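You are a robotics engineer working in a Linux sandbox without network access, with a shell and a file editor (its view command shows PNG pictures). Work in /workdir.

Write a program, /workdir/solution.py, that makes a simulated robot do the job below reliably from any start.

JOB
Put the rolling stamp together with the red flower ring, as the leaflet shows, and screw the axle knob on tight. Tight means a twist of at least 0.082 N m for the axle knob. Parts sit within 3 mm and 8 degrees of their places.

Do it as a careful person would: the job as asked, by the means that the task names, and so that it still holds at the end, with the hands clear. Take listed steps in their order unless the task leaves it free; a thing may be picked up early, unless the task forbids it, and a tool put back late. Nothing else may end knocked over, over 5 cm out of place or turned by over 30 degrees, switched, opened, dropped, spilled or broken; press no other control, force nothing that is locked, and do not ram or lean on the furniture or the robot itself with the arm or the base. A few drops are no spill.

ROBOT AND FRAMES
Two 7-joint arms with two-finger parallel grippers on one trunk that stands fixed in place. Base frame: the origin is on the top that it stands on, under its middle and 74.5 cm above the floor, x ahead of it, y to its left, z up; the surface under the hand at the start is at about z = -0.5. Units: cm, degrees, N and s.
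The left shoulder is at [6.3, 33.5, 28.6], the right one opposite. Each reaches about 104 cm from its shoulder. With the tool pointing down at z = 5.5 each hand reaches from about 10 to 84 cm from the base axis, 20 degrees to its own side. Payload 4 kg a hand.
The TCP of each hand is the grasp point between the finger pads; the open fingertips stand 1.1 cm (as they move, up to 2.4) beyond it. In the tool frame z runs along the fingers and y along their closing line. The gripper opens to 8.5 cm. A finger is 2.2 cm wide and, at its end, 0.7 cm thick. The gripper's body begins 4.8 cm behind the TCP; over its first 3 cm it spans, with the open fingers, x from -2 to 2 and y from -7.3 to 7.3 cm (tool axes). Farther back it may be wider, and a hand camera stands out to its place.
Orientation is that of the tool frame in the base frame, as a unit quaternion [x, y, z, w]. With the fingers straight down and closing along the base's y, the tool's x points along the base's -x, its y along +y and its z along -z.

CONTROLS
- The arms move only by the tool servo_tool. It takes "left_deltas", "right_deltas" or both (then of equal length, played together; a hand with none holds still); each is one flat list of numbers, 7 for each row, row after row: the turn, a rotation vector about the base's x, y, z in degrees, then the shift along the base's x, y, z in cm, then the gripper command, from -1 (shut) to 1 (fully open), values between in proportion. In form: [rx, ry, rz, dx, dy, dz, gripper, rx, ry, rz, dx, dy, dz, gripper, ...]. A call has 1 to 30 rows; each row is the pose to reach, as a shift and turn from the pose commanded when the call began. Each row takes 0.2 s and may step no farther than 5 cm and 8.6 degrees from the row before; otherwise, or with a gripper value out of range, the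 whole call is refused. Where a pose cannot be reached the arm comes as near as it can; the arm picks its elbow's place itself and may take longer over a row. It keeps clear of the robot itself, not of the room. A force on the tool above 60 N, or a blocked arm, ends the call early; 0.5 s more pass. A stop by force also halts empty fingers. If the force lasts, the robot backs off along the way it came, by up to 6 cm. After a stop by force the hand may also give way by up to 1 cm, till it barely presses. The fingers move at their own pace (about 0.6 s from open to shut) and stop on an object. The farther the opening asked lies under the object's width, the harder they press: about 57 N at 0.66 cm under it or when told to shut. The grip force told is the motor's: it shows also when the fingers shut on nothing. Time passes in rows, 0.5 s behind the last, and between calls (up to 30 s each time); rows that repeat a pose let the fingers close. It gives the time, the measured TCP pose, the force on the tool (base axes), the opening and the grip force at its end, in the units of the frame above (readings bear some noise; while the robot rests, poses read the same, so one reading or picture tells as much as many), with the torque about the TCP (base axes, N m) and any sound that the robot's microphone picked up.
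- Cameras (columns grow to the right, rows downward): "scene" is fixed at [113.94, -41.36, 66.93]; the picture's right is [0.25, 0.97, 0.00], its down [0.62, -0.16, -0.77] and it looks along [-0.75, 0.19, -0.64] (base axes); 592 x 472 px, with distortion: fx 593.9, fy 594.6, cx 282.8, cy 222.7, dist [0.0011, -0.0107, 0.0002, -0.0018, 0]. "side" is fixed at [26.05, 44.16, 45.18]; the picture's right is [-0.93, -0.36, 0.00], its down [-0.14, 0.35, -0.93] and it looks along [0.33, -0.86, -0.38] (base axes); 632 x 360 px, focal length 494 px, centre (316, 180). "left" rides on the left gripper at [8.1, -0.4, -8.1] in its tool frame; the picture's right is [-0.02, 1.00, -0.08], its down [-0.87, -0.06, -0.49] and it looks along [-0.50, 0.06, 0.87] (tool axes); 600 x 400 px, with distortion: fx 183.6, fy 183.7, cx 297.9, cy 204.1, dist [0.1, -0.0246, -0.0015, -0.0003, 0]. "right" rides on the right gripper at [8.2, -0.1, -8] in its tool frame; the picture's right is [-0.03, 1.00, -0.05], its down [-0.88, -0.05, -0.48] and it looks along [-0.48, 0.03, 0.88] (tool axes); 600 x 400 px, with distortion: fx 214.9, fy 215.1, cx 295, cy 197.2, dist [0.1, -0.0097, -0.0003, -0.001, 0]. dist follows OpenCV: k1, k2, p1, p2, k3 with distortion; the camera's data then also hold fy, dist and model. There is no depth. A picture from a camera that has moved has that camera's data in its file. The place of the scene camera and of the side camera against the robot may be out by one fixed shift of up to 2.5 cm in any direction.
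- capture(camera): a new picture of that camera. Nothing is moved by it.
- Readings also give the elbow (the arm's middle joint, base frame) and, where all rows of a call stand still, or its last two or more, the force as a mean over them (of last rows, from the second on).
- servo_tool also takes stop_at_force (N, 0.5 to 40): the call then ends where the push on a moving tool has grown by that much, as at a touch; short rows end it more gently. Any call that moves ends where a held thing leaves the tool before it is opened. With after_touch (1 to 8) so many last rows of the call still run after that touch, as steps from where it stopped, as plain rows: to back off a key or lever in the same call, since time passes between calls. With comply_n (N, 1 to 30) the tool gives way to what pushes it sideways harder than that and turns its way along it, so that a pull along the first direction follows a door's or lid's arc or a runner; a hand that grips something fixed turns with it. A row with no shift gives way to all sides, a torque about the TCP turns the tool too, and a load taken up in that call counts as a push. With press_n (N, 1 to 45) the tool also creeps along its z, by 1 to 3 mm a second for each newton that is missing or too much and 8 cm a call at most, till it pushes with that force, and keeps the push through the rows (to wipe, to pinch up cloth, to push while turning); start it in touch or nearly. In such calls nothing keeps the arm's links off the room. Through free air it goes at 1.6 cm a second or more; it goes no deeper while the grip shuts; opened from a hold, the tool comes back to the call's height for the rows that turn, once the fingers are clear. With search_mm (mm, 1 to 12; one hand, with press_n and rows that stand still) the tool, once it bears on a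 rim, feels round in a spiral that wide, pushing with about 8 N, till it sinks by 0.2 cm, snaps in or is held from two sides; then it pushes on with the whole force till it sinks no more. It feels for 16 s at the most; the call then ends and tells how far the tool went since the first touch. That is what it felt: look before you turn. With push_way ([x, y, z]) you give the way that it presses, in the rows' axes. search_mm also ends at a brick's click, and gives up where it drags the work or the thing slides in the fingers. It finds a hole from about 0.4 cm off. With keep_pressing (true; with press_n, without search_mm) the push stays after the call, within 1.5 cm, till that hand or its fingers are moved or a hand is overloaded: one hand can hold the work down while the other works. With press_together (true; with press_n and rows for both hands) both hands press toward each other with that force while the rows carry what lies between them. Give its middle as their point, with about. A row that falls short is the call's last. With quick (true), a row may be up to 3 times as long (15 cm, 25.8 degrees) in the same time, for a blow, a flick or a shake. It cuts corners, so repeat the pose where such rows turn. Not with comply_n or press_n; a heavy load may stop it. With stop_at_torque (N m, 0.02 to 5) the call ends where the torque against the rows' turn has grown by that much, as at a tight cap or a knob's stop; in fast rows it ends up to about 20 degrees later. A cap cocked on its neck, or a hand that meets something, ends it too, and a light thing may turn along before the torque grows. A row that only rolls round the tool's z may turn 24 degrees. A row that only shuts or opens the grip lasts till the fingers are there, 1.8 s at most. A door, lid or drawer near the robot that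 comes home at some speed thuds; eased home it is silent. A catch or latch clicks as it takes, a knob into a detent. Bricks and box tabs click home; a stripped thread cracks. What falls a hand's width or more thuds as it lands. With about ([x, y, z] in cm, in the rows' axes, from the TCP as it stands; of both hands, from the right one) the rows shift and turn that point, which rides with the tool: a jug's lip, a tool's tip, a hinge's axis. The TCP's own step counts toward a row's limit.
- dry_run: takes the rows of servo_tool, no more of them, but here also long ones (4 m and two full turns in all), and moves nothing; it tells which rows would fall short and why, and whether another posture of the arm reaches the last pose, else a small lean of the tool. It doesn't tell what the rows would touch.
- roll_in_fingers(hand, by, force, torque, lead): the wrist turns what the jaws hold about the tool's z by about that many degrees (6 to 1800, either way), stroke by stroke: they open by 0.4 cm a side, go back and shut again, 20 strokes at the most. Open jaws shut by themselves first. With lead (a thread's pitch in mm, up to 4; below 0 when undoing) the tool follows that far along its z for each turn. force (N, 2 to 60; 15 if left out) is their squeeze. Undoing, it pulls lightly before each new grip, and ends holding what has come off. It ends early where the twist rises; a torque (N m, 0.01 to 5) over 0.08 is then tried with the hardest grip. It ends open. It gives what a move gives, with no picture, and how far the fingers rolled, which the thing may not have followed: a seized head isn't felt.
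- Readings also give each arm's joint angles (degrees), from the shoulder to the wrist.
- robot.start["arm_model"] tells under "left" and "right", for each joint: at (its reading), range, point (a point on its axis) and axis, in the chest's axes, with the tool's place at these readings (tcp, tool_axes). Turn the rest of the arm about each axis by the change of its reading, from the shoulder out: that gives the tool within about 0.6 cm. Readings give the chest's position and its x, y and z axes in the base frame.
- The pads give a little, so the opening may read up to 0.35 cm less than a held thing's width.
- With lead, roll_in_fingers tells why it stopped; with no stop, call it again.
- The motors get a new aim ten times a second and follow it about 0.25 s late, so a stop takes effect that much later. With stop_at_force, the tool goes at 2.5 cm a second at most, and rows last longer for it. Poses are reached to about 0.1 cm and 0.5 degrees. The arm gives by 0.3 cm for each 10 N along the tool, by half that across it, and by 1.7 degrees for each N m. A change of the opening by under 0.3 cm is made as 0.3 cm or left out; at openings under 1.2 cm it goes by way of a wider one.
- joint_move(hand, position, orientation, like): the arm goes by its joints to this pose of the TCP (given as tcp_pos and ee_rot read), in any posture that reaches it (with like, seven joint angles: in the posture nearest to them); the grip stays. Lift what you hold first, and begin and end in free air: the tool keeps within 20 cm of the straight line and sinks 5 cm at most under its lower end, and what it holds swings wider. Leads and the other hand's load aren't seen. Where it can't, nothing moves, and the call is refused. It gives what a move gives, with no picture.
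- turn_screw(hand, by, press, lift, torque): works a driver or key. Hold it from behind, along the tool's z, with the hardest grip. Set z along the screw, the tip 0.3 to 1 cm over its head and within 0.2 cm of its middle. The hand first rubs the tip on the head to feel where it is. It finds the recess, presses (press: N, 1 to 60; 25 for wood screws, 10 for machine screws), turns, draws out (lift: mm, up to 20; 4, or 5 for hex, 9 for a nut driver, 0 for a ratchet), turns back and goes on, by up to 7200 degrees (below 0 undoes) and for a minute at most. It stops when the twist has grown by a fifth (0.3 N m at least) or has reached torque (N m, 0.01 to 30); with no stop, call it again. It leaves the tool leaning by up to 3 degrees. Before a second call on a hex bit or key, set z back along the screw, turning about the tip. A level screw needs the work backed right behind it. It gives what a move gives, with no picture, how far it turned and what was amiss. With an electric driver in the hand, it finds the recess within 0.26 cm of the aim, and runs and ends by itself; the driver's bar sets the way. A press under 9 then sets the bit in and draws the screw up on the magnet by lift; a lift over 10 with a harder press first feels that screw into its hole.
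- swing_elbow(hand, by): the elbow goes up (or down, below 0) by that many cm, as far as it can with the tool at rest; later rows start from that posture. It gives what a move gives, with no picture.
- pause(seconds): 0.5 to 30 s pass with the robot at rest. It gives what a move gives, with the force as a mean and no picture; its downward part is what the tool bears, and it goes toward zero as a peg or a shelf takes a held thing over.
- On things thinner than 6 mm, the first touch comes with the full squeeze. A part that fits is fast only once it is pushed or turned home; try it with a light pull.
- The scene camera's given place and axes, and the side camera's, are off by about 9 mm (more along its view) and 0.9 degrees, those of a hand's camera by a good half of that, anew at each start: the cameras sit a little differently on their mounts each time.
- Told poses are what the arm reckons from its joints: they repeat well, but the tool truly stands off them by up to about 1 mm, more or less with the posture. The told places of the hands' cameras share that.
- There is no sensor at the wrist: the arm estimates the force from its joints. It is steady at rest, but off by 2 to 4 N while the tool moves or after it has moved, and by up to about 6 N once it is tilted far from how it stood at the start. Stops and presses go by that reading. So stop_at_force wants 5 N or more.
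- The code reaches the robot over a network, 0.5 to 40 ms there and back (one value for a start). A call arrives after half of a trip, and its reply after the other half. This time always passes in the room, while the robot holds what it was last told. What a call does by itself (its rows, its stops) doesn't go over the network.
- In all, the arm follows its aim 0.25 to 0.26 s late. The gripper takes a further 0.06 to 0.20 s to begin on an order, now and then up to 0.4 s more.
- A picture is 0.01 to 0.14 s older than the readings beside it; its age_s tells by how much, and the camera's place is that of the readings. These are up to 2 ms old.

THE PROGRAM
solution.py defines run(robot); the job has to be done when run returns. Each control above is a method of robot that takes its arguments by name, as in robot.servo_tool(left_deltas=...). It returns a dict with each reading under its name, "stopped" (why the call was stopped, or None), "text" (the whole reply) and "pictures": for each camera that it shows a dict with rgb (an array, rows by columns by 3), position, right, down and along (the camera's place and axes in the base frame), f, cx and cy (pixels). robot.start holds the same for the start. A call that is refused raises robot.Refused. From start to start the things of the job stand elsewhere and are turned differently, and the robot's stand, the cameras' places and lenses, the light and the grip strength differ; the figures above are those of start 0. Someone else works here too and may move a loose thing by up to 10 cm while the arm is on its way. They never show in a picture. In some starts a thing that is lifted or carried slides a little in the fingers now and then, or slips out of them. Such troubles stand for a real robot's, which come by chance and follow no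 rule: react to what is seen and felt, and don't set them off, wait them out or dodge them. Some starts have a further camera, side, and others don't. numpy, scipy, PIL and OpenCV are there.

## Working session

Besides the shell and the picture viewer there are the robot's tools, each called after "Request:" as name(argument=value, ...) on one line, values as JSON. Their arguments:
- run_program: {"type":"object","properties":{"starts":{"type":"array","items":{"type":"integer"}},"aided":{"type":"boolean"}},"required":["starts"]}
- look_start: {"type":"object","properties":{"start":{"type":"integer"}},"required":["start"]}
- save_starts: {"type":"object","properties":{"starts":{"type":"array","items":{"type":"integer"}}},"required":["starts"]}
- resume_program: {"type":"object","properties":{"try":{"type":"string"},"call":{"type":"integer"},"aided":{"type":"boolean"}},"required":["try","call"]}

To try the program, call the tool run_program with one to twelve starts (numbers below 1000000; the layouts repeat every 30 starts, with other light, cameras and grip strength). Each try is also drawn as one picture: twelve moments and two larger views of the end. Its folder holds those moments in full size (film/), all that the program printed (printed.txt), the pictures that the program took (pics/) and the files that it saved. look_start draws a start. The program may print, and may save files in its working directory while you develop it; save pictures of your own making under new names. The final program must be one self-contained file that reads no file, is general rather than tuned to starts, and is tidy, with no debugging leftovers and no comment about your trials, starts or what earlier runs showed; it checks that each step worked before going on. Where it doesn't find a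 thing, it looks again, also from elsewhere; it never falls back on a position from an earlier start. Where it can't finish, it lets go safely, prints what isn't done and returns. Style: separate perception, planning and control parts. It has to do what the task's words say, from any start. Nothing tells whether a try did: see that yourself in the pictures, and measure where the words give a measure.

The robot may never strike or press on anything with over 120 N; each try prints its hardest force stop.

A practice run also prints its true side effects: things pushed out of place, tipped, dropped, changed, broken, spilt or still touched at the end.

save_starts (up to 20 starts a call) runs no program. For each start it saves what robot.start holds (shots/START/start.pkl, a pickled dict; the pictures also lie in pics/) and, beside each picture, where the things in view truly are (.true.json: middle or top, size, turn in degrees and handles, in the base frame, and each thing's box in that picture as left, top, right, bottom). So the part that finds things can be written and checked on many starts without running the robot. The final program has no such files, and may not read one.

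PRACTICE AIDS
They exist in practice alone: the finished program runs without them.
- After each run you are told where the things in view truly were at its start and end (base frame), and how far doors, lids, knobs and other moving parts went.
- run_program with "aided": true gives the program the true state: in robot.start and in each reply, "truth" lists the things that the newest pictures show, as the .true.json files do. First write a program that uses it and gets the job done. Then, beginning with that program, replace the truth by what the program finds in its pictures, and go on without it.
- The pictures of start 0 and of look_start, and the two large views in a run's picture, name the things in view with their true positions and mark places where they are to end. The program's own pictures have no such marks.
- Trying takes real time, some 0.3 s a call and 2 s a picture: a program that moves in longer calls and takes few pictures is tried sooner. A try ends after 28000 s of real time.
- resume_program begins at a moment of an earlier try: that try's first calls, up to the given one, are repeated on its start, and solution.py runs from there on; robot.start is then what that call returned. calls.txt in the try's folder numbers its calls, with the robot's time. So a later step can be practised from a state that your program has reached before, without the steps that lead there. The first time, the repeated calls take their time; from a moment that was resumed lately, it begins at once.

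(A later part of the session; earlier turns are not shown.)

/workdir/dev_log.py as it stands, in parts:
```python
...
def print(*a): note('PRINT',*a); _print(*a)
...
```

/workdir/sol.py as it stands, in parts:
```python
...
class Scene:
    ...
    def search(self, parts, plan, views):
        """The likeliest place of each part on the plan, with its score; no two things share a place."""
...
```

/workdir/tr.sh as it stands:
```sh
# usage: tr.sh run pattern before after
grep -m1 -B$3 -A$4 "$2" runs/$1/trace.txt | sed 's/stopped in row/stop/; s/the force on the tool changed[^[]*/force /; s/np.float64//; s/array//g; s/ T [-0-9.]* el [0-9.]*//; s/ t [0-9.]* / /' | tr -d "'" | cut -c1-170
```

```bash
cd /workdir && cat dev_log.py rep.sh; awk 'length>120' src/*.py; rm -rf src_037; cp -r src src_037
```

```text
import pickle, time, traceback, os
_run=run
NAMES={'roller handle':HANDLE,'spacer':SPACER,'roller drum':DRUM,'flower ring':RING,'side disc':DISC,'axle knob':KNOB,'dot ring':SPARE_RING}
LOG=[]; TR={}; JOB=[None]; TXT=[]
def note(*a): TXT.append(' '.join(str(x) for x in a))
class Spy:
    def __init__(s,robot): s.r=robot; s.start=robot.start; s.Refused=robot.Refused; s.n=0; s.last=robot.start
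    def __getattr__(s,name):
        def call(**kw):
            r=getattr(s.r,name)(**kw); s.n+=1
            for t in r.get('truth',[]) or []: TR[t['name']]=t
            if name=='capture':
                j=JOB[0]; h=kw['camera']; a=j.worker if j.worker.side==h else j.helper
                LOG.append(dict(n=s.n,pic=r['pictures'][h],h=h,r={k:v for k,v in a.reading.items() if k not in('pictures','truth')},truth={t['name']:t for t in r.get('truth',[]) or []},
                    mount=a.mount.error.copy(),part=j.part and j.part.name,held=j.held and (j.held.at,j.held.axes),stack=[f.name for f in traceback.extract_stack()[:-1] if f.name not in('call','g','look','attempt','run','<module>')][-4:],
                    places=j.scene and {p.name:(f.at,f.axes) for p,f in j.scene.places.items()},stacked=j.scene and {p.name:z for p,z in j.scene.stacked.items()},board=j.scene and (j.scene.board.at,j.scene.board.axes),leaflet=j.scene and (j.scene.leaflet.at,j.scene.leaflet.axes)))
                note(s.n,'pic',LOG[-1]['stack'])
            elif name=='pause': s.last=r
            else:
                s.last=r; h='left' if 'left_deltas' in kw or kw.get('hand')=='left' else 'right'
                extra=[l for l in r['text'].split('\n') if not l.startswith(('clock','left_','right_','chest','left joints','right joints'))]
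                note(s.n,h[0],'t',r['clock'],[f.name for f in traceback.extract_stack()[:-1] if f.name not in('call','_call','_tap','_tap2','g','go','follow','attempt','run','<module>')][-2:],r[h+'_tcp_pos'],'F',r[h+'_force'],'T',r[h+'_torque'][2],'el',r[h+'_elbow'][2],'w',r[h+'_gripper_width'],r[h+'_gripper_force'],(r['stopped'] or '')[:70],[l for l in extra if any(w in l for w in('sound','hear','thud','crack','microph'))] or '')
            return r
        return call
_init=Job.__init__
def init(self,robot): JOB[0]=self; _init(self,robot)
Job.__init__=init
_print=print
def print(*a): note('PRINT',*a); _print(*a)
def wrap_method(cls,name,after):
    f=getattr(cls,name)
    def g(self,*a,**k):
        r=f(self,*a,**k); after(self,r,*a); return r
    setattr(cls,name,g)
def true_at(part):
    for n,p in NAMES.items():
        if p is part and n in TR:
            t=TR[n]; at=vec(*t['centre'][:2],t['foot_top_z'][0])
            return at-(7.65*way(t['yaw']) if part is HANDLE else 0)
def _m(self,r,part,views):
    t=true_at(part); note('   measure',part.name,None if r is None else (r.at.round(2),round(r.tilt),None if t is None else (r.at-t).round(2)))
wrap_method(Scene,'measure',_m)
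_match=match
def _ch(self,r,view):
    if self.part is not HANDLE:
        s,b=self.held_outline(view,1.0),None; note('   hold',self.part.name,self.held.at.round(3),'px',(s-self.held_mark).round(2),b and round(b,2),'true',true_held(self,view))
_check=Job.check_hold
def _ch2(self,view): _ch(self,None,view); _check(self,view)
Job.check_hold=_ch2
def run(robot):
    t=time.time(); s=Spy(robot)
    try: _run(s)
    except Exception: note(traceback.format_exc()); _print(traceback.format_exc().splitlines()[-1])
    finally:
        _print('calls',s.n,'pics',len(LOG),'clock',s.last['clock'],'real %.0f'%(time.time()-t))
        [pickle.dump(LOG[k:k+40],open('log%02d.pkl'%(k//40),'wb')) for k in range(0,len(LOG),40)]; open('trace.txt','w').write('\n'.join(TXT)+'\n')

def _tap(self,pose,step=3.0,settle=1,**k):
    r=_go(self,pose,step,settle,**k); j=JOB[0]
    if step==0.12:
        h=j.scene.places[HANDLE]; d=self.tool.out(j.held.at)-h.at; note('   TAP',j.part.name,'ok' if r and self.tool.at[2]<pose.at[2]+0.2 else 'BLOCKED',(turn(-pose.heading*UP)@d*(1,-1,1)).round(3),self._read('force'))
    return r
_go=Arm.go; Arm.go=_tap

def true_held(j,view):
    for n,p in NAMES.items():
        if p is j.part and n in LOG[-1]['truth']:
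            t=LOG[-1]['truth'][n]; return (view.tool.into(vec(*t['centre']))-j.held.out(p.shape.height/2*UP)).round(2),t['tilt']
def _tk(self,r,part):
    if part is not HANDLE: note('   taken',part.name,self.held_mark.round(2),'true',true_held(self,self.worker))
wrap_method(Job,'take',_tk)

def _ma(self,r,view):
    t=true_at(HANDLE); note('   axle',None if r is None else (r.at.round(2),round(r.yaw,1),None if t is None else (r.at-t).round(2)))
wrap_method(Scene,'measure_axle',_ma)
def _tn(self,r,*a): note('   TURN twist %d height %.2f'%(r,self.scene.stacked[KNOB]))
wrap_method(Job,'turn_knob',_tn)
def _st(self,r,part,*a): note('   SITS',part.name,r)
wrap_method(Job,'sits',_st)
def _tap2(self,pose,step=3.0,settle=1,**k):
    r=_tap(self,pose,step,settle,**k)
    if step==0.3 and k.get('stop_at_force',0)>=8: note('   PRESS gap %.2f'%(self.tool.at[2]-pose.at[2]-0.7),k)
    return r
Arm.go=_tap2
# usage: rep.sh 028
for d in runs/$1_start*; do f=$d/trace.txt; echo "== $(basename $d) turns: $(grep TURN $f | awk '{printf "%s/%s\n", $3,$5}' | tail -4 | tr '\n' ' ') n=$(grep -c TURN $f) blocked $(grep -v knob $f | grep -c BLOCKED) gaps $(grep PRESS $f | awk '{printf "%s ",$3}') minelbow $(grep -o ' el [0-9.]*' $f | awk '{print $2}' | sort -n | head -1) lifts $(grep -c lift_elbow $f) $(grep -ciE 'thud|crack' $f)"; done
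```

Request:
run_program(starts=[122,135,6,78,137,138,139,140,141,142,143,144], aided=true)

```text
start 122: the program ran to its end; ended at 718 s after 400 calls; force stops 0; side effects: none; picture: runs/039_start122/film.png
truly, at the start (base frame, cm): roller handle middle [40.0, 46.3, 3.5], turned -48.0 degrees; spacer middle [53.7, 35.8, 0.7], turned 134.0 degrees; roller drum middle [59.9, 54.4, 1.7], turned 37.0 degrees; flower ring middle [27.8, 36.7, 1.5], turned -20.0 degrees; side disc middle [21.3, 34.0, 0.8], turned 119.0 degrees; axle knob middle [53.6, 51.6, 0.8], turned 36.0 degrees; project board middle [49.2, 42.1, -0.2], turned -139.0 degrees; rolling stamp leaflet middle [72.7, 20.7, 12.7], turned -151.0 degrees
truly, at the end (base frame, cm): roller handle middle [40.3, 37.1, 3.5], turned -65.0 degrees; spacer middle [37.0, 44.0, 1.2], turned 170.0 degrees; roller drum middle [37.0, 44.0, 3.2], turned 57.0 degrees; flower ring middle [37.0, 43.9, 3.4], turned -40.0 degrees; side disc middle [37.0, 44.0, 5.4], turned -178.0 degrees; axle knob middle [37.0, 44.0, 6.7], turned 59.0 degrees; project board middle [49.1, 42.2, -0.2], turned -139.0 degrees
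the left hand did not arrive (stopped in row 7 (left hand): the held thing left the tool; the commanded pose is now the measured one); trying again
the drum is not on the axle; trying again
the flower ring has slid in the fingers; trying again
the axle knob has slid in the fingers; trying again
The stamp is put together and its axle knob is tight.
calls 400 pics 72 clock 718.4 real 1478

start 135: the program ran to its end; ended at 525 s after 282 calls; force stops 0; side effects: none; picture: runs/039_start135/film.png
truly, at the start (base frame, cm): roller handle middle [64.0, 12.8, 4.0], turned 17.0 degrees; spacer middle [84.8, 15.1, 1.2], turned -123.0 degrees; roller drum middle [50.4, 29.7, 2.2], turned -48.0 degrees; flower ring middle [61.1, 22.5, 2.0], turned 142.0 degrees; side disc middle [45.9, 11.0, 1.3], turned 125.0 degrees; axle knob middle [53.7, 4.7, 1.3], turned -167.0 degrees; rolling stamp leaflet middle [60.4, -10.5, 13.2], turned -179.0 degrees; project board middle [62.4, 16.6, 0.3], turned 178.0 degrees
truly, at the end (base frame, cm): roller handle middle [47.4, 19.0, 4.0], turned -46.0 degrees; spacer middle [42.0, 24.6, 1.7], turned -87.0 degrees; roller drum middle [42.0, 24.5, 3.7], turned -14.0 degrees; flower ring middle [42.0, 24.5, 3.9], turned 178.0 degrees; side disc middle [42.1, 24.6, 5.9], turned -177.0 degrees; axle knob middle [42.1, 24.5, 7.2], turned -101.0 degrees; rolling stamp leaflet middle [60.4, -10.5, 13.2], turned -179.0 degrees
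the handle has been moved; trying again
The stamp is put together and its axle knob is tight.
calls 282 pics 53 clock 524.8 real 1126

start 6: the program ran to its end; ended at 546 s after 284 calls; force stops 0; side effects: none; picture: runs/039_start6/film.png
truly, at the start (base frame, cm): roller handle middle [43.9, 51.3, 3.5], turned 40.0 degrees; spacer middle [61.5, 63.4, 0.7], turned -74.0 degrees; roller drum middle [20.5, 44.6, 1.8], turned 108.0 degrees; flower ring middle [30.2, 53.7, 1.5], turned -52.0 degrees; side disc middle [34.0, 32.6, 0.8], turned -53.0 degrees; axle knob middle [51.3, 42.8, 0.9], turned 28.0 degrees; rolling stamp leaflet middle [45.4, 17.9, 12.8], turned -140.0 degrees; dot ring middle [59.1, 53.9, 1.5], turned -143.0 degrees; project board middle [41.3, 49.1, -0.1], turned -143.0 degrees
truly, at the end (base frame, cm): roller handle middle [38.1, 48.4, 3.5], turned -97.0 degrees; spacer middle [39.0, 56.0, 1.2], turned -79.0 degrees; roller drum middle [39.1, 56.0, 3.3], turned 130.0 degrees; flower ring middle [39.1, 56.0, 3.4], turned -62.0 degrees; side disc middle [39.0, 56.0, 5.4], turned 23.0 degrees; axle knob middle [39.0, 56.0, 6.7], turned 45.0 degrees; project board middle [41.3, 49.1, -0.1], turned -143.0 degrees; dot ring middle [59.1, 53.9, 1.5], turned -143.0 degrees; rolling stamp leaflet middle [45.4, 17.9, 12.8], turned -140.0 degrees
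The stamp is put together and its axle knob is tight.
calls 284 pics 51 clock 545.9 real 1202

start 78: the program ran to its end; ended at 527 s after 263 calls; force stops 0; side effects: none; picture: runs/039_start78/film.png
truly, at the start (base frame, cm): roller handle middle [50.1, 29.5, 4.0], turned -4.0 degrees; spacer middle [50.9, 8.9, 1.1], turned 154.0 degrees; roller drum middle [72.5, 25.0, 2.2], turned -122.0 degrees; flower ring middle [29.9, 20.9, 1.9], turned -74.0 degrees; side disc middle [35.0, 28.5, 1.2], turned 22.0 degrees; axle knob middle [58.4, 17.0, 1.3], turned -89.0 degrees; project board middle [47.7, 17.0, 0.3], turned -177.0 degrees; rolling stamp leaflet middle [54.1, -10.9, 13.2], turned -176.0 degrees; dot ring middle [65.1, 11.0, 1.9], turned -177.0 degrees
truly, at the end (base frame, cm): roller handle middle [39.6, 20.3, 4.0], turned -125.0 degrees; spacer middle [44.0, 26.6, 1.6], turned -175.0 degrees; roller drum middle [44.0, 26.6, 3.7], turned -108.0 degrees; flower ring middle [44.0, 26.5, 3.8], turned 4.0 degrees; side disc middle [44.0, 26.6, 5.8], turned 73.0 degrees; axle knob middle [44.0, 26.6, 7.2], turned -69.0 degrees; rolling stamp leaflet middle [54.1, -10.9, 13.2], turned -176.0 degrees
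The stamp is put together and its axle knob is tight.
calls 263 pics 48 clock 527.0 real 1209

start 137: the program ran to its end; ended at 554 s after 295 calls; force stops 0; side effects: none; picture: runs/039_start137/film.png
truly, at the start (base frame, cm): roller handle middle [44.8, 29.8, 3.7], turned -102.0 degrees; spacer middle [91.7, 44.4, 0.9], turned -67.0 degrees; roller drum middle [47.8, 12.6, 1.9], turned 21.0 degrees; flower ring middle [69.4, 28.4, 1.7], turned -138.0 degrees; side disc middle [60.1, 41.0, 1.0], turned -129.0 degrees; axle knob middle [70.7, 41.8, 1.0], turned -39.0 degrees; rolling stamp leaflet middle [64.3, 0.0, 13.0], turned -167.0 degrees; project board middle [69.7, 30.5, 0.0], turned -168.0 degrees
truly, at the end (base frame, cm): roller handle middle [48.9, 28.1, 3.7], turned -73.0 degrees; spacer middle [46.6, 35.4, 1.4], turned -54.0 degrees; roller drum middle [46.6, 35.4, 3.4], turned 65.0 degrees; flower ring middle [46.7, 35.5, 3.6], turned -95.0 degrees; side disc middle [46.6, 35.4, 5.6], turned -110.0 degrees; axle knob middle [46.7, 35.4, 6.9], turned -21.0 degrees; rolling stamp leaflet middle [64.3, 0.0, 13.0], turned -167.0 degrees
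the left hand did not arrive (stopped in row 8 (left hand): the held thing left the tool; the commanded pose is now the measured one); trying again
the flower ring is not on the axle; trying again
The stamp is put together and its axle knob is tight.
calls 295 pics 56 clock 553.5 real 1154

start 138: the program ran to its end; ended at 506 s after 257 calls; force stops 0; side effects: none; picture: runs/039_start138/film.png
truly, at the start (base frame, cm): roller handle middle [50.1, 29.5, 4.0], turned -4.0 degrees; spacer middle [50.9, 8.9, 1.1], turned 154.0 degrees; roller drum middle [72.5, 25.0, 2.2], turned -122.0 degrees; flower ring middle [29.9, 20.9, 1.9], turned -74.0 degrees; side disc middle [35.0, 28.5, 1.2], turned 22.0 degrees; axle knob middle [58.4, 17.0, 1.3], turned -89.0 degrees; rolling stamp leaflet middle [54.1, -10.9, 13.2], turned -176.0 degrees; project board middle [47.7, 17.0, 0.3], turned -177.0 degrees; dot ring middle [65.1, 11.0, 1.9], turned -177.0 degrees
truly, at the end (base frame, cm): roller handle middle [40.0, 20.0, 4.0], turned -125.0 degrees; spacer middle [44.4, 26.2, 1.6], turned -175.0 degrees; roller drum middle [44.4, 26.2, 3.7], turned -110.0 degrees; flower ring middle [44.4, 26.3, 3.8], turned 2.0 degrees; side disc middle [44.4, 26.2, 5.8], turned 64.0 degrees; axle knob middle [44.4, 26.2, 7.2], turned -64.0 degrees; rolling stamp leaflet middle [54.1, -10.9, 13.2], turned -176.0 degrees
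The stamp is put together and its axle knob is tight.
calls 257 pics 46 clock 505.5 real 1094

start 139: the program ran to its end; ended at 509 s after 262 calls; force stops 0; side effects: none; picture: runs/039_start139/film.png
truly, at the start (base frame, cm): roller handle middle [40.4, 22.1, 3.4], turned -31.0 degrees; spacer middle [54.9, 9.3, 0.6], turned -73.0 degrees; roller drum middle [20.7, 28.0, 1.6], turned 122.0 degrees; flower ring middle [65.3, 23.8, 1.4], turned 58.0 degrees; side disc middle [22.2, 9.3, 0.7], turned 150.0 degrees; axle knob middle [68.9, 16.8, 0.7], turned 127.0 degrees; rolling stamp leaflet middle [36.9, -11.5, 12.6], turned 170.0 degrees; project board middle [47.6, 19.3, -0.3], turned 178.0 degrees; dot ring middle [64.4, 11.9, 1.4], turned 178.0 degrees
truly, at the end (base frame, cm): roller handle middle [40.4, 22.1, 3.4], turned -31.0 degrees; spacer middle [33.9, 26.1, 1.1], turned -6.0 degrees; roller drum middle [33.9, 26.1, 3.1], turned -167.0 degrees; flower ring middle [33.9, 26.1, 3.3], turned 107.0 degrees; side disc middle [33.9, 26.1, 5.3], turned -160.0 degrees; axle knob middle [33.9, 26.1, 6.6], turned 172.0 degrees; rolling stamp leaflet middle [36.9, -11.5, 12.6], turned 170.0 degrees
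The stamp is put together and its axle knob is tight.
calls 262 pics 47 clock 508.8 real 1121

start 140: the program ran to its end; ended at 588 s after 313 calls; force stops 0; side effects: none; picture: runs/039_start140/film.png
truly, at the start (base frame, cm): roller handle middle [50.9, -27.2, 3.4], turned 21.0 degrees; spacer middle [55.8, -41.2, 0.6], turned -162.0 degrees; roller drum middle [39.8, -14.2, 1.6], turned -178.0 degrees; flower ring middle [70.5, -36.4, 1.4], turned -145.0 degrees; side disc middle [45.1, -10.2, 0.5], turned -60.0 degrees; axle knob middle [37.1, -36.1, 0.7], turned -113.0 degrees; rolling stamp leaflet middle [29.3, -52.4, 12.6], turned 131.0 degrees; dot ring middle [56.7, -49.4, 1.4], turned 137.0 degrees; project board middle [49.1, -32.7, -0.3], turned 137.0 degrees
truly, at the end (base frame, cm): roller handle middle [40.3, -23.4, 3.4], turned 36.0 degrees; spacer middle [34.1, -27.9, 1.1], turned 167.0 degrees; roller drum middle [34.1, -27.8, 3.1], turned 117.0 degrees; flower ring middle [34.1, -27.8, 3.3], turned -179.0 degrees; side disc middle [34.1, -27.8, 5.3], turned -142.0 degrees; axle knob middle [34.1, -27.8, 6.6], turned -128.0 degrees; rolling stamp leaflet middle [29.3, -52.4, 12.6], turned 131.0 degrees; dot ring middle [56.7, -49.4, 1.4], turned 137.0 degrees; project board middle [49.1, -32.7, -0.3], turned 137.0 degrees
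the right hand did not arrive (stopped in row 5 (right hand): the held thing left the tool; the commanded pose is now the measured one); trying again
the spacer is not on the axle; trying again
The stamp is put together and its axle knob is tight.
calls 313 pics 63 clock 588.2 real 1184

start 141: the program ran to its end; ended at 587 s after 306 calls; force stops 0; side effects: none; picture: runs/039_start141/film.png
truly, at the start (base frame, cm): roller handle middle [63.4, -19.8, 3.3], turned -165.0 degrees; spacer middle [49.7, -10.6, 0.4], turned 68.0 degrees; roller drum middle [39.1, -19.6, 1.5], turned 25.0 degrees; flower ring middle [51.3, -28.4, 1.2], turned -4.0 degrees; side disc middle [28.5, -14.2, 0.5], turned 67.0 degrees; axle knob middle [38.0, -29.4, 0.6], turned 139.0 degrees; rolling stamp leaflet middle [29.8, -47.8, 12.5], turned 133.0 degrees; dot ring middle [61.5, -42.7, 1.2], turned 139.0 degrees; project board middle [53.3, -26.2, -0.4], turned 139.0 degrees
truly, at the end (base frame, cm): roller handle middle [57.0, -22.6, 3.3], turned 151.0 degrees; spacer middle [63.8, -26.3, 0.9], turned 67.0 degrees; roller drum middle [63.7, -26.3, 3.0], turned 27.0 degrees; flower ring middle [63.8, -26.2, 3.1], turned 9.0 degrees; side disc middle [63.7, -26.3, 5.1], turned 94.0 degrees; axle knob middle [63.7, -26.3, 6.5], turned 164.0 degrees; rolling stamp leaflet middle [30.8, -47.2, 12.5], turned 131.0 degrees; project board middle [53.3, -26.2, -0.4], turned 139.0 degrees; dot ring middle [61.5, -42.7, 1.2], turned 139.0 degrees
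the right hand did not arrive (stopped in row 5 (right hand): the held thing left the tool; the commanded pose is now the measured one); trying again
the flower ring is not on the axle; trying again
The stamp is put together and its axle knob is tight.
calls 306 pics 56 clock 586.6 real 1317

start 142: the program ran to its end; ended at 527 s after 274 calls; force stops 0; side effects: none; picture: runs/039_start142/film.png
truly, at the start (base frame, cm): roller handle middle [64.4, -23.9, 3.1], turned 134.0 degrees; spacer middle [51.3, -4.3, 0.3], turned -63.0 degrees; roller drum middle [80.1, -27.3, 1.3], turned -179.0 degrees; flower ring middle [66.3, -15.0, 1.1], turned -3.0 degrees; side disc middle [38.3, -1.5, -0.3], turned 115.0 degrees; axle knob middle [52.7, -7.4, 0.4], turned 23.0 degrees; rolling stamp leaflet middle [35.5, -44.8, 12.3], turned 156.0 degrees; project board middle [61.1, -25.7, -0.6], turned 144.0 degrees
truly, at the end (base frame, cm): roller handle middle [64.3, -24.0, 3.1], turned 134.0 degrees; spacer middle [69.6, -29.5, 0.8], turned -161.0 degrees; roller drum middle [69.5, -29.5, 2.8], turned -154.0 degrees; flower ring middle [69.5, -29.5, 3.0], turned -2.0 degrees; side disc middle [69.6, -29.5, 5.0], turned 83.0 degrees; axle knob middle [69.6, -29.5, 6.3], turned 15.0 degrees; rolling stamp leaflet middle [35.5, -44.8, 12.3], turned 156.0 degrees; project board middle [61.2, -25.7, -0.6], turned 144.0 degrees
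The stamp is put together and its axle knob is tight.
calls 274 pics 47 clock 527.4 real 1093

start 143: the program ran to its end; ended at 575 s after 301 calls; force stops 0; side effects: none; picture: runs/039_start143/film.png
truly, at the start (base frame, cm): roller handle middle [46.7, 45.0, 3.4], turned 99.0 degrees; spacer middle [50.5, 52.1, 0.5], turned 18.0 degrees; roller drum middle [27.3, 38.9, 1.6], turned 88.0 degrees; flower ring middle [61.8, 62.6, 1.3], turned -36.0 degrees; side disc middle [55.5, 35.9, 0.6], turned -66.0 degrees; axle knob middle [21.1, 30.0, 0.7], turned 90.0 degrees; project board middle [45.6, 40.3, -0.3], turned -150.0 degrees; dot ring middle [63.8, 42.8, 1.3], turned -150.0 degrees; rolling stamp leaflet middle [64.5, 16.4, 12.6], turned -157.0 degrees
truly, at the end (base frame, cm): roller handle middle [43.9, 29.8, 3.4], turned -120.0 degrees; roller drum middle [47.7, 36.4, 3.1], turned 98.0 degrees; flower ring middle [47.7, 36.4, 3.2], turned -62.0 degrees; side disc middle [47.7, 36.4, 5.2], turned -78.0 degrees; axle knob middle [47.7, 36.4, 6.5], turned 116.0 degrees; project board middle [45.6, 40.3, -0.3], turned -150.0 degrees; dot ring middle [63.8, 42.8, 1.3], turned -150.0 degrees
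the handle has been moved; trying again
The stamp is put together and its axle knob is tight.
calls 301 pics 54 clock 574.7 real 1249

start 144: the program ran to its end; ended at 523 s after 270 calls; force stops 0; side effects: none; picture: runs/039_start144/film.png
truly, at the start (base frame, cm): roller handle middle [62.0, -36.2, 3.1], turned -155.0 degrees; spacer middle [69.1, -38.5, 0.3], turned 158.0 degrees; roller drum middle [74.0, -43.4, 1.3], turned -19.0 degrees; flower ring middle [51.2, -15.9, 1.1], turned 11.0 degrees; side disc middle [40.6, -37.4, 0.4], turned 42.0 degrees; axle knob middle [36.5, -8.2, 0.4], turned 119.0 degrees; rolling stamp leaflet middle [28.4, -52.4, 12.3], turned 129.0 degrees; dot ring middle [55.5, -48.5, 1.1], turned 132.0 degrees; project board middle [49.4, -31.2, -0.6], turned 132.0 degrees
truly, at the end (base frame, cm): roller handle middle [55.6, -31.7, 3.1], turned 175.0 degrees; spacer middle [63.2, -32.4, 0.8], turned -152.0 degrees; roller drum middle [63.2, -32.4, 2.8], turned 33.0 degrees; flower ring middle [63.2, -32.3, 3.0], turned 33.0 degrees; side disc middle [63.2, -32.4, 5.0], turned 93.0 degrees; axle knob middle [63.2, -32.4, 6.3], turned 120.0 degrees; rolling stamp leaflet middle [28.4, -52.4, 12.3], turned 129.0 degrees; dot ring middle [55.5, -48.5, 1.1], turned 132.0 degrees; project board middle [49.4, -31.1, -0.6], turned 132.0 degrees
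The stamp is put together and its axle knob is tight.
calls 270 pics 46 clock 522.5 real 1162
```

```bash
cd /workdir && bash rep.sh 039; df -h /workdir | tail -1
```

```text
== 039_start122 turns: 1/5.77 0/5.76 1/5.70 1/5.70  n=24 blocked 0 gaps 0.04 -0.68 0.04 0.08 0.05 0.03 0.24  minelbow 43.39 lifts 2 0
== 039_start135 turns: 0/5.97 0/5.92 1/5.90 1/5.90  n=16 blocked 0 gaps 0.05 0.05 0.06 0.06 0.05 0.03  minelbow 42.21 lifts 1 0
== 039_start137 turns: 0/5.97 0/5.92 1/5.90 1/5.90  n=16 blocked 0 gaps -0.04 -0.05 -0.73 -0.02 -0.05 -0.06 -0.07  minelbow 40.08 lifts 1 0
== 039_start138 turns: 0/5.97 0/5.92 1/5.90 1/5.90  n=16 blocked 0 gaps 0.04 0.03 0.07 0.04 0.03 0.05  minelbow 46.68 lifts 2 0
== 039_start139 turns: 0/5.97 0/5.92 1/5.87 1/5.86  n=16 blocked 0 gaps 0.06 0.08 0.10 0.07 0.07 0.09  minelbow 41.4 lifts 1 0
== 039_start140 turns: 0/5.97 0/5.92 1/5.89 1/5.89  n=16 blocked 0 gaps -0.70 0.05 0.05 0.09 0.05 0.03 0.07  minelbow 43.19 lifts 1 0
== 039_start141 turns: 1/5.87 0/5.86 0/5.81 1/5.80  n=18 blocked 0 gaps -0.03 -0.03 -0.69 -0.01 -0.01 -0.06 0.06  minelbow 48.49 lifts 10 0
== 039_start142 turns: 0/5.97 0/5.92 1/5.90 1/5.90  n=16 blocked 0 gaps 0.03 0.05 0.07 0.03 0.03 0.03  minelbow 44.0 lifts 15 0
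== 039_start143 turns: 0/5.93 0/5.88 1/5.86 1/5.85  n=17 blocked 0 gaps 0.01 -0.01 0.02 -0.02 -0.03 0.02  minelbow 49.39 lifts 1 0
== 039_start144 turns: 0/5.97 0/5.92 1/5.90 1/5.89  n=16 blocked 0 gaps 0.03 0.02 0.06 0.03 0.00 0.04  minelbow 42.7 lifts 10 0
== 039_start6 turns: 0/5.92 0/5.87 1/5.82 1/5.81  n=17 blocked 0 gaps 0.03 0.02 0.08 0.03 0.03 0.10  minelbow 46.89 lifts 3 0
== 039_start78 turns: 0/5.92 0/5.87 0/5.82 1/5.81  n=17 blocked 0 gaps -0.05 -0.04 0.00 -0.04 -0.03 0.06  minelbow 46.79 lifts 2 0
/dev/vda        252G  8.9G   73G  11% /
```

View /workdir/runs/039_start143/film.png

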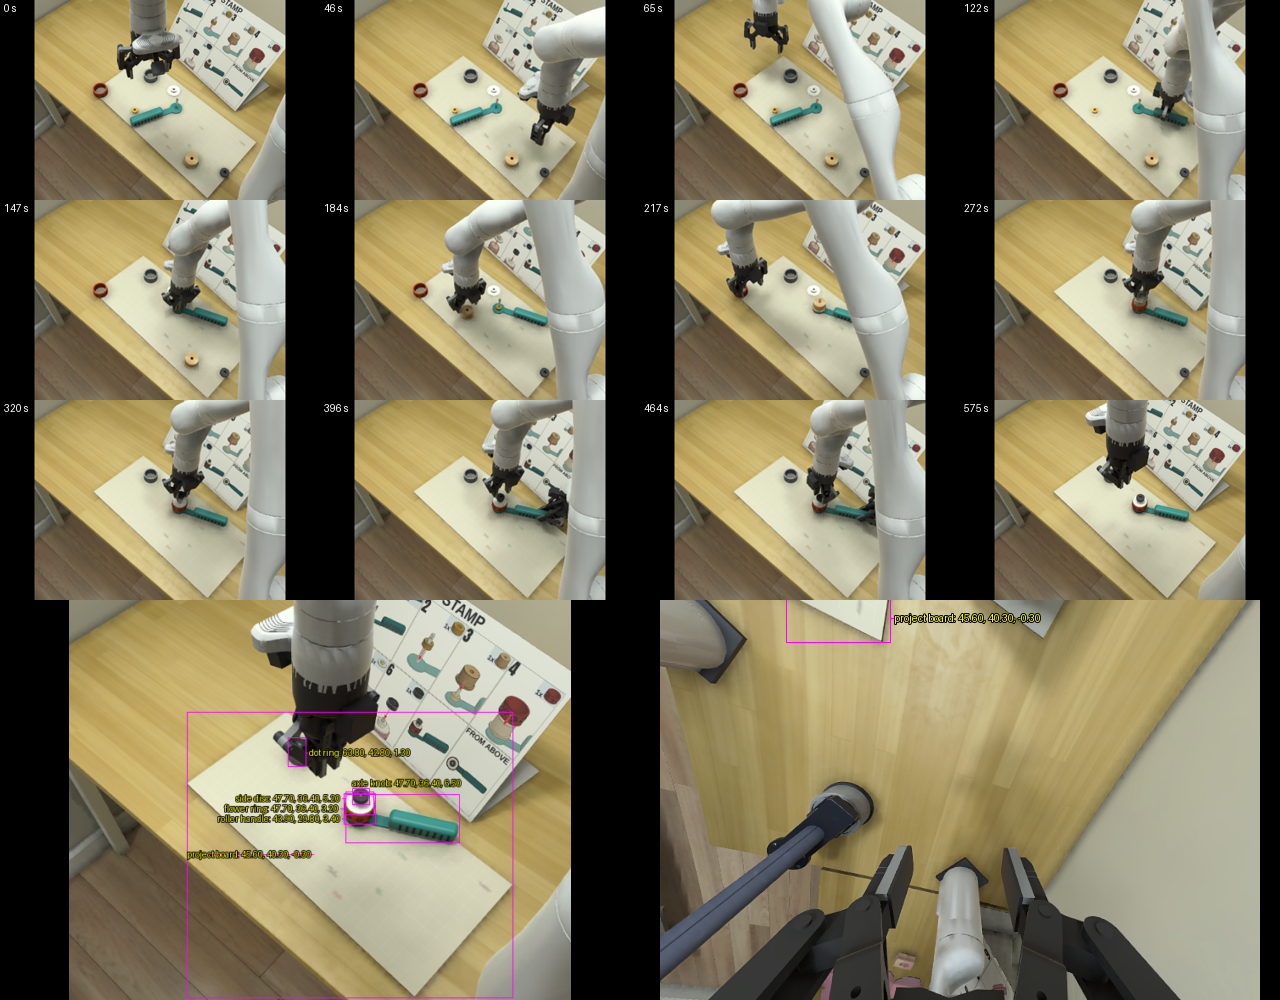

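```bash
cd /workdir && f=runs/039_start122/trace.txt; n=$(grep -n "knob has slid" $f | cut -d: -f1); sed -n "$((n-6)),\$p" $f | grep -vE "set_jaws|close_on" | cut -c1-210 | awk 'NR<48 || /TURN/ || /torque/ || /axle / || /PRESS/' | tail -100
```

```text
   hold axle knob [0.007 0.    2.666] px [-0.24  6.75] None true (array([-0.24,  0.02, -0.37]), 0)
223 l t 370.6 ['put_down', 'travel'] [52.63, 44.39, 5.8] F [0.0, 0.9, 0.0] T 0.08 el 60.4 w 2.69 19.0  
224 l t 373.3 ['lay_down', 'put_down'] [52.61, 44.41, 2.76] F [1.3, 0.8, -2.0] T -0.07 el 58.8 w 2.69 18.5  
226 l t 375.5 ['release', 'rise'] [52.56, 44.4, 4.32] F [-0.3, 0.2, -2.6] T 0.11 el 59.7 w 3.92 0.2  
227 l t 376.9 ['release', 'rise'] [52.54, 44.38, 12.21] F [1.1, 0.1, -1.9] T -0.25 el 63.2 w 3.92 0.1  
PRINT the axle knob has slid in the fingers; trying again
228 l t 378.6 ['look_from', 'travel'] [44.66, 42.47, 10.39] F [1.9, 0.7, -1.8] T 0.06 el 65.61 w 4.41 0.1  
229 pic ['take_upright', 'take', 'locate', 'look_from']
230 l t 380.4 ['look_from', 'travel'] [52.61, 44.42, 5.31] F [0.2, -0.7, -0.4] T -0.01 el 60.21 w 4.41 0.0  
231 pic ['take_upright', 'take', 'locate', 'look_from']
   measure axle knob (array([52.47, 44.38,  0.15]), 0, array([ 0.07, -0.02, -0.05]))
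232 l t 381.2 ['take_upright', 'take'] [52.48, 44.38, 4.28] F [1.0, -0.3, -2.3] T -0.15 el 59.68 w 4.41 0.1  
233 l t 383.0 ['take_upright', 'take'] [52.45, 44.37, 2.8] F [0.7, 1.0, -1.1] T -0.1 el 58.9 w 4.41 0.1  
235 pic ['_run_code', 'mount', 'take_upright', 'take']
   taken axle knob [ 0.13 -0.32] true (array([-0.06, -0.05,  0.  ]), 1)
236 l t 387.0 ['look_from', 'travel'] [30.45, 38.72, 15.78] F [0.4, 0.7, -2.4] T -0.12 el 70.4 w 2.69 17.1  
237 pic ['mount', 'thread_on', 'measure_axle', 'look_from']
   hold axle knob [0.028 0.    2.646] px [-0.04  0.33] None true (array([-0.08, -0.03, -0.02]), 0)
   axle (array([36.78, 43.84,  0.15]), np.float64(-63.3), array([ 0.04, -0.03, -0.05]))
238 l t 389.1 ['look_from', 'travel'] [36.78, 43.83, 10.63] F [1.1, 0.6, 0.1] T 0.1 el 67.7 w 2.69 17.0  
239 pic ['_run_code', 'mount', 'thread_on', 'look_from']
   hold axle knob [0.028 0.    2.646] px [-0.19  0.3 ] None true (array([-0.11, -0.04, -0.07]), 0)
240 l t 392.3 ['mount', 'thread_on'] [36.75, 43.88, 9.4] F [0.9, -0.9, 4.6] T -0.06 el 67.2 w 2.69 16.7  
   TAP axle knob ok [ 0.02  -0.052  6.6  ] [ 0.9 -0.9  4.6]
242 l t 395.0 ['release', 'rise'] [36.77, 43.87, 10.79] F [0.4, 0.9, -1.8] T -0.14 el 67.71 w 3.95 0.0  
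243 l t 395.9 ['release', 'rise'] [36.78, 43.83, 12.19] F [1.1, 1.1, -0.5] T 0.06 el 68.19 w 3.95 0.0  
244 l t 397.6 ['look_from', 'travel'] [30.43, 38.7, 15.76] F [1.6, 1.0, -1.5] T -0.05 el 70.41 w 3.95 0.1  
245 pic ['mount', 'sits', 'measure_axle', 'look_from']
   axle (array([36.75, 43.83,  0.15]), np.float64(-63.2), array([ 0.01, -0.05, -0.05]))
246 l t 399.8 ['sits', 'travel'] [36.74, 43.83, 11.67] F [0.0, 0.2, 0.0] T 0.0 el 68.11 w 1.44 0.0  
247 l t 400.7 ['mount', 'sits'] [36.74, 43.83, 11.68] F [0.3, 0.3, 0.2] T 0.0 el 68.11 w 1.44 0.2  
248 l t 402.6 ['mount', 'sits'] [36.75, 43.86, 10.56] F [1.3, 2.6, 0.0] T -0.06 el 67.61 w 1.44 0.2 stopped in row 7 (left hand): the force on the tool changed by as much 
   PRESS gap 0.03 {'stop_at_force': 8}
249 l t 403.5 ['sits', 'rise'] [36.75, 43.88, 12.09] F [1.2, 0.1, -0.1] T -0.11 el 68.19 w 1.44 0.1  
250 l t 404.4 ['sits', 'rise'] [36.75, 43.9, 12.17] F [-0.2, 1.3, -0.6] T -0.08 el 68.19 w 1.44 0.0  
   SITS axle knob True
251 l t 406.2 ['look_from', 'travel'] [30.4, 38.61, 15.76] F [0.3, 0.8, -1.3] T 0.08 el 70.4 w 3.85 0.1  
252 pic ['tighten_knob', 'hold_handle', 'measure_axle', 'look_from']
   axle (array([36.76, 43.86,  0.15]), np.float64(-63.2), array([ 0.02, -0.01, -0.05]))
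253 r t 410.8 ['hold_handle', 'travel'] [44.63, 28.16, 11.0] F [0.4, 1.9, 1.0] T -0.02 el 47.99 w 5.53 0.0  
254 r t 414.7 ['tighten_knob', 'hold_handle'] [43.39, 30.63, 3.49] F [0.9, 1.5, -0.1] T 0.32 el 43.39 w 5.53 0.1  
256 l t 417.8 ['look_from', 'travel'] [30.42, 38.61, 15.76] F [0.4, 0.9, -1.1] T 0.08 el 70.39 w 3.85 0.1  
257 pic ['screw_home', 'reach_knob', 'measure_axle', 'look_from']
   axle (array([36.75, 43.87,  0.15]), np.float64(-62.8), array([ 0.13,  0.05, -0.05]))
258 l t 419.9 ['reach_knob', 'travel'] [36.75, 43.87, 11.94] F [2.8, -0.4, -1.4] T 0.23 el 68.1 w 3.85 0.1  
259 l t 422.0 ['screw_home', 'reach_knob'] [36.78, 43.87, 9.47] F [1.1, 0.4, -1.7] T 0.17 el 67.19 w 3.85 0.0  
260 l t 424.0 ['screw_home', 'turn_knob'] [36.74, 43.83, 9.47] F [0.6, 0.4, -1.6] T -0.18 el 65.51 w 3.85 0.0  
   TURN twist 0 height 6.60
   TURN twist 0 height 6.55
   TURN twist 0 height 6.49
   TURN twist 0 height 6.44
   TURN twist 0 height 6.39
   TURN twist 0 height 6.34
   TURN twist 0 height 6.29
   TURN twist 0 height 6.23
   TURN twist 0 height 6.18
   TURN twist 0 height 6.13
   TURN twist 0 height 6.08
   TURN twist 0 height 6.03
   TURN twist 0 height 5.97
   TURN twist 0 height 5.92
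319 l t 585.8 ['screw_home', 'turn_knob'] [36.76, 43.88, 8.74] F [0.3, -0.7, -1.6] T -0.22 el 66.6 w 2.8 20.1 stopped in row 9 (left hand): the torque grew by the amount asked; the 
   TURN twist 1 height 5.90
   axle (array([36.85, 43.89,  0.15]), np.float64(-63.2), array([ 0.12, -0.03, -0.05]))
   TURN twist 0 height 5.89
333 l t 608.2 ['screw_home', 'turn_knob'] [36.88, 43.94, 8.7] F [1.2, 2.3, -0.5] T -0.13 el 66.59 w 2.76 18.9 stopped in row 13 (left hand): the torque grew by the amount asked; th 
   TURN twist 1 height 5.86
   axle (array([36.92, 43.93,  0.15]), np.float64(-63.5), array([ 0.08, -0.04, -0.05]))
   TURN twist 0 height 5.85
   TURN twist 0 height 5.80
   axle (array([36.95, 43.94,  0.15]), np.float64(-63.6), array([ 0.11, -0.03, -0.05]))
   TURN twist 0 height 5.79
361 l t 656.0 ['screw_home', 'turn_knob'] [37.01, 43.99, 8.66] F [0.9, 1.8, 0.4] T -0.11 el 66.4 w 2.8 18.8 stopped in row 9 (left hand): the torque grew by the amount asked; the 
   TURN twist 1 height 5.77
   axle (array([37.05, 44.  ,  0.15]), np.float64(-64.0), array([ 0.1 ,  0.02, -0.05]))
   TURN twist 0 height 5.76
   TURN twist 1 height 5.70
   axle (array([37.07, 43.99,  0.15]), np.float64(-64.0), array([ 0.13,  0.02, -0.05]))
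385 l t 695.1 ['screw_home', 'turn_knob'] [37.0, 43.97, 8.65] F [1.0, 1.4, -2.3] T -0.15 el 66.91 w 2.8 23.0 stopped in row 3 (left hand): the torque grew by the amount asked; the 
   TURN twist 1 height 5.70
   axle (array([37.11, 44.01,  0.15]), np.float64(-64.4), array([ 0.04, -0.02, -0.05]))
   PRESS gap 0.24 {'stop_at_force': 8}
   SITS axle knob True
PRINT The stamp is put together and its axle knob is tight.
```

```bash
cd /workdir && f=runs/039_start122/trace.txt; awk '($1>=309 && $1<=387 && $1+0==$1) || /TURN.*height 5\.[789]/' $f | grep -E "turn_knob|TURN|close_on" | sed -E "s/\['[a-z_]*', '([a-z_]*)'\]/\1/; s/ el [0-9.]*//; s/ t [0-9.]*//" | cut -c1-130
```

```text
309 l turn_knob [36.74, 43.94, 8.88] F [-0.5, 1.1, -1.2] T 0.01 w 3.81 0.0  
310 l set_jaws [36.8, 43.86, 8.88] F [-0.1, 1.4, -0.3] T -0.04 w 2.76 19.2  
311 l turn_knob [36.75, 43.9, 8.85] F [1.7, 0.6, -2.4] T 0.0 w 2.76 18.9  
312 l set_jaws [36.75, 43.9, 8.84] F [1.9, 0.7, -2.6] T 0.0 w 3.81 0.0  
   TURN twist 0 height 5.97
313 l turn_knob [36.75, 43.92, 8.85] F [1.4, 0.7, 0.2] T 0.04 w 3.81 0.1  
314 l set_jaws [36.71, 43.87, 8.86] F [0.8, 1.0, -0.2] T 0.2 w 2.76 20.0  
315 l turn_knob [36.77, 43.85, 8.81] F [-0.7, 0.4, 1.5] T 0.06 w 2.76 18.6  
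316 l set_jaws [36.77, 43.85, 8.8] F [-0.3, 0.6, 0.9] T 0.05 w 3.81 0.0  
   TURN twist 0 height 5.92
317 l turn_knob [36.72, 43.88, 8.76] F [0.3, 0.1, -1.3] T -0.03 w 3.81 0.1  
318 l set_jaws [36.73, 43.88, 8.76] F [-0.5, -0.3, -0.1] T -0.09 w 2.76 18.6  
319 l turn_knob [36.76, 43.88, 8.74] F [0.3, -0.7, -1.6] T -0.22 w 2.8 20.1 stopped in row 9 (left hand): the torque grew by the a
320 l set_jaws [36.77, 43.91, 8.73] F [0.4, 0.2, -1.9] T -0.08 w 3.81 0.1  
   TURN twist 1 height 5.90
327 l turn_knob [36.87, 43.91, 8.79] F [1.2, 0.4, -0.3] T 0.05 w 3.81 0.0  
328 l set_jaws [36.85, 43.93, 8.71] F [0.5, 0.8, -0.5] T 0.01 w 2.73 19.6  
329 l turn_knob [36.95, 43.93, 8.72] F [3.2, 1.5, -1.1] T -0.05 w 2.69 19.4  
330 l set_jaws [36.95, 43.93, 8.71] F [1.6, -0.4, -1.1] T -0.18 w 3.85 0.1  
   TURN twist 0 height 5.89
331 l turn_knob [36.84, 43.96, 8.71] F [-0.2, 0.8, 0.2] T 0.02 w 3.85 0.1  
332 l set_jaws [36.83, 43.95, 8.73] F [-0.4, 1.7, 0.2] T -0.02 w 2.8 18.8  
333 l turn_knob [36.88, 43.94, 8.7] F [1.2, 2.3, -0.5] T -0.13 w 2.76 18.9 stopped in row 13 (left hand): the torque grew by the a
334 l set_jaws [36.88, 43.94, 8.7] F [1.5, 1.8, -0.8] T -0.07 w 3.81 0.1  
   TURN twist 1 height 5.86
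341 l turn_knob [37.0, 43.91, 8.68] F [1.7, 0.7, 0.8] T -0.05 w 3.81 0.0  
342 l set_jaws [36.96, 43.96, 8.69] F [1.3, 0.6, 0.1] T -0.04 w 2.73 19.6  
343 l turn_knob [36.95, 43.97, 8.65] F [3.3, 0.9, -0.9] T 0.28 w 2.73 19.8  
344 l set_jaws [36.95, 43.97, 8.65] F [2.8, 1.1, -0.7] T 0.12 w 3.85 0.1  
   TURN twist 0 height 5.85
345 l turn_knob [36.97, 43.9, 8.7] F [1.0, 1.1, -1.6] T 0.01 w 3.85 0.0  
346 l set_jaws [36.94, 43.89, 8.7] F [0.8, 1.3, -1.5] T 0.01 w 2.8 18.7  
347 l turn_knob [36.91, 43.94, 8.66] F [1.5, 2.2, -1.5] T 0.02 w 2.8 18.7  
348 l set_jaws [36.93, 43.92, 8.66] F [1.6, 0.0, -0.9] T -0.16 w 3.81 0.1  
   TURN twist 0 height 5.80
355 l turn_knob [37.03, 43.94, 8.69] F [0.1, 0.7, -0.1] T 0.06 w 3.81 0.0  
356 l set_jaws [37.01, 43.97, 8.69] F [0.2, 1.3, -0.2] T -0.04 w 2.69 20.1  
357 l turn_knob [36.99, 43.96, 8.67] F [1.5, -0.3, -1.4] T 0.06 w 2.73 19.5  
358 l set_jaws [36.99, 43.96, 8.67] F [1.5, -0.3, -1.7] T -0.1 w 3.85 0.1  
   TURN twist 0 height 5.79
359 l turn_knob [36.99, 43.93, 8.67] F [0.8, 2.2, -0.5] T -0.14 w 3.85 0.0  
360 l set_jaws [36.98, 43.92, 8.68] F [-1.6, -0.5, 0.4] T -0.12 w 2.8 18.7  
361 l turn_knob [37.01, 43.99, 8.66] F [0.9, 1.8, 0.4] T -0.11 w 2.8 18.8 stopped in row 9 (left hand): the torque grew by the amo
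362 l set_jaws [37.01, 43.98, 8.65] F [1.0, 1.6, 0.4] T -0.01 w 3.81 0.1  
   TURN twist 1 height 5.77
369 l turn_knob [37.04, 44.0, 8.68] F [2.3, 1.2, -0.4] T 0.06 w 3.81 0.0  
370 l set_jaws [37.04, 44.01, 8.68] F [2.2, 1.8, -0.3] T 0.05 w 2.76 20.1  
371 l turn_knob [37.03, 44.0, 8.67] F [1.4, 1.2, 0.1] T 0.13 w 2.73 20.8  
372 l set_jaws [37.04, 44.0, 8.66] F [1.5, 0.9, -0.6] T -0.06 w 3.85 0.1  
   TURN twist 0 height 5.76
373 l turn_knob [37.04, 43.95, 8.67] F [2.2, 0.9, -1.0] T -0.06 w 3.85 0.0  
374 l set_jaws [37.05, 43.97, 8.67] F [1.8, 1.0, -1.1] T 0.0 w 2.76 18.6  
375 l turn_knob [37.07, 44.0, 8.65] F [0.1, 1.9, 0.1] T 0.18 w 2.76 19.0  
376 l set_jaws [37.01, 43.93, 8.65] F [0.2, -0.2, -1.4] T -0.04 w 3.81 0.0  
   TURN twist 1 height 5.70
383 l turn_knob [37.06, 43.94, 8.65] F [0.8, 1.2, -2.3] T -0.05 w 3.81 0.1  
384 l set_jaws [37.03, 43.97, 8.66] F [0.2, 1.1, -1.2] T -0.13 w 2.73 19.8  
385 l turn_knob [37.0, 43.97, 8.65] F [1.0, 1.4, -2.3] T -0.15 w 2.8 23.0 stopped in row 3 (left hand): the torque grew by the amo
386 l set_jaws [37.0, 43.97, 8.65] F [0.9, 1.0, -2.2] T -0.09 w 3.81 0.0  
   TURN twist 1 height 5.70
```

```bash
cd /workdir && cat > t40.py <<'E'
import glob,re,numpy as np
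free=[];late=[]
for f in sorted(glob.glob('runs/03[3-9]_*/trace.txt')):
    L=open(f).read().split('\n'); seen=False; row=[]
    for i,l in enumerate(L):
        if 'TURN twist' in l:
            j=i-1
            while 'set_jaws' not in L[j]: j-=1
            T=[float(re.search(r' T (\S+)',L[k]).group(1)) for k in (j-1,j)]; st='torque grew' in L[j-1]
            h=float(l.split()[-1]); t=T[0]-T[1]
            if h>5.95: free.append((t,st))
            else: row.append('%.2f%s'%(t,'*' if st else ''))
    print(f[5:-10],' '.join(row))
a=np.array(free); print(len(a),np.percentile(a[:,0],[0,1,50,99,100]),a[:,1].sum())
E
python t40.py
```

```text
033_start100 -0.01 -0.04* 0.37
033_start101 0.08 0.27 0.20 0.17 0.24
033_start102 0.00 -0.03* 0.51
033_start79 -0.03 -0.16* 0.24
033_start89 0.00 0.27 0.21
033_start90 -0.05 0.19 0.22 0.20
033_start92 0.16 0.12 0.08 -0.07*
033_start94 0.00 -0.02* 0.39
033_start96 -0.05 -0.08* 0.31
033_start97 0.02 0.14 0.24 -0.03*
033_start98 -0.01 0.09 0.10 0.40
033_start99 0.02 0.05 0.05 0.04 0.01* 0.07 0.06 0.05 0.06 0.08 0.10 0.06 0.06 0.10 0.01 0.20
035_start103 0.01 -0.12* 0.06 0.02 -0.12*
035_start104 0.04 0.15 -0.09* 0.22
035_start105 -0.02 0.15 -0.05* -0.10*
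035_start106 0.00 0.05 0.09 0.01*
035_start107 0.03 0.24 -0.02*
035_start108 -0.01 0.26 -0.07*
035_start109 -0.04 -0.15* 0.16 -0.06* 0.04*
035_start110 -0.04 0.23 0.31
035_start111 0.03 -0.03* 0.10*
035_start112 -0.11 -0.03* 0.00*
035_start113 0.06 0.08* -0.02*
035_start99 0.11 0.06 0.00* -0.05*
036_start114 0.04 0.23 -0.05*
036_start115 -0.05 -0.11* -0.16*
036_start116 -0.07 0.09* -0.03*
036_start121 0.00 0.11* 0.00*
036_start122 
036_start123 0.01 0.08 0.10 0.22
036_start126 0.00 0.01* -0.03*
036_start127 0.04 -0.08* -0.11*
036_start128 0.09 -0.03* -0.07*
036_start131 -0.03 0.20 0.00* -0.06*
036_start135 
036_start136 0.05 -0.09* -0.05*
039_start122 0.01 -0.14* 0.13 -0.06* 0.16 0.18 0.16 -0.10* 0.19 0.22 -0.06*
039_start135 0.00 -0.08* -0.12*
039_start137 0.03 -0.06* 0.00*
039_start138 -0.04 -0.02* -0.01*
039_start139 -0.06 0.33 -0.06*
039_start140 -0.01 0.24* -0.01*
039_start141 0.00 0.22 0.09 0.10 0.06*
039_start142 -0.02 -0.01* -0.12*
039_start143 -0.02 0.11 -0.04* -0.02*
039_start144 -0.02 0.00* -0.05*
039_start6 -0.02 0.15 0.22 0.24
039_start78 0.05 0.18 -0.09 0.44
600 [-0.25   -0.1701  0.      0.1602  0.27  ] 3.0
```

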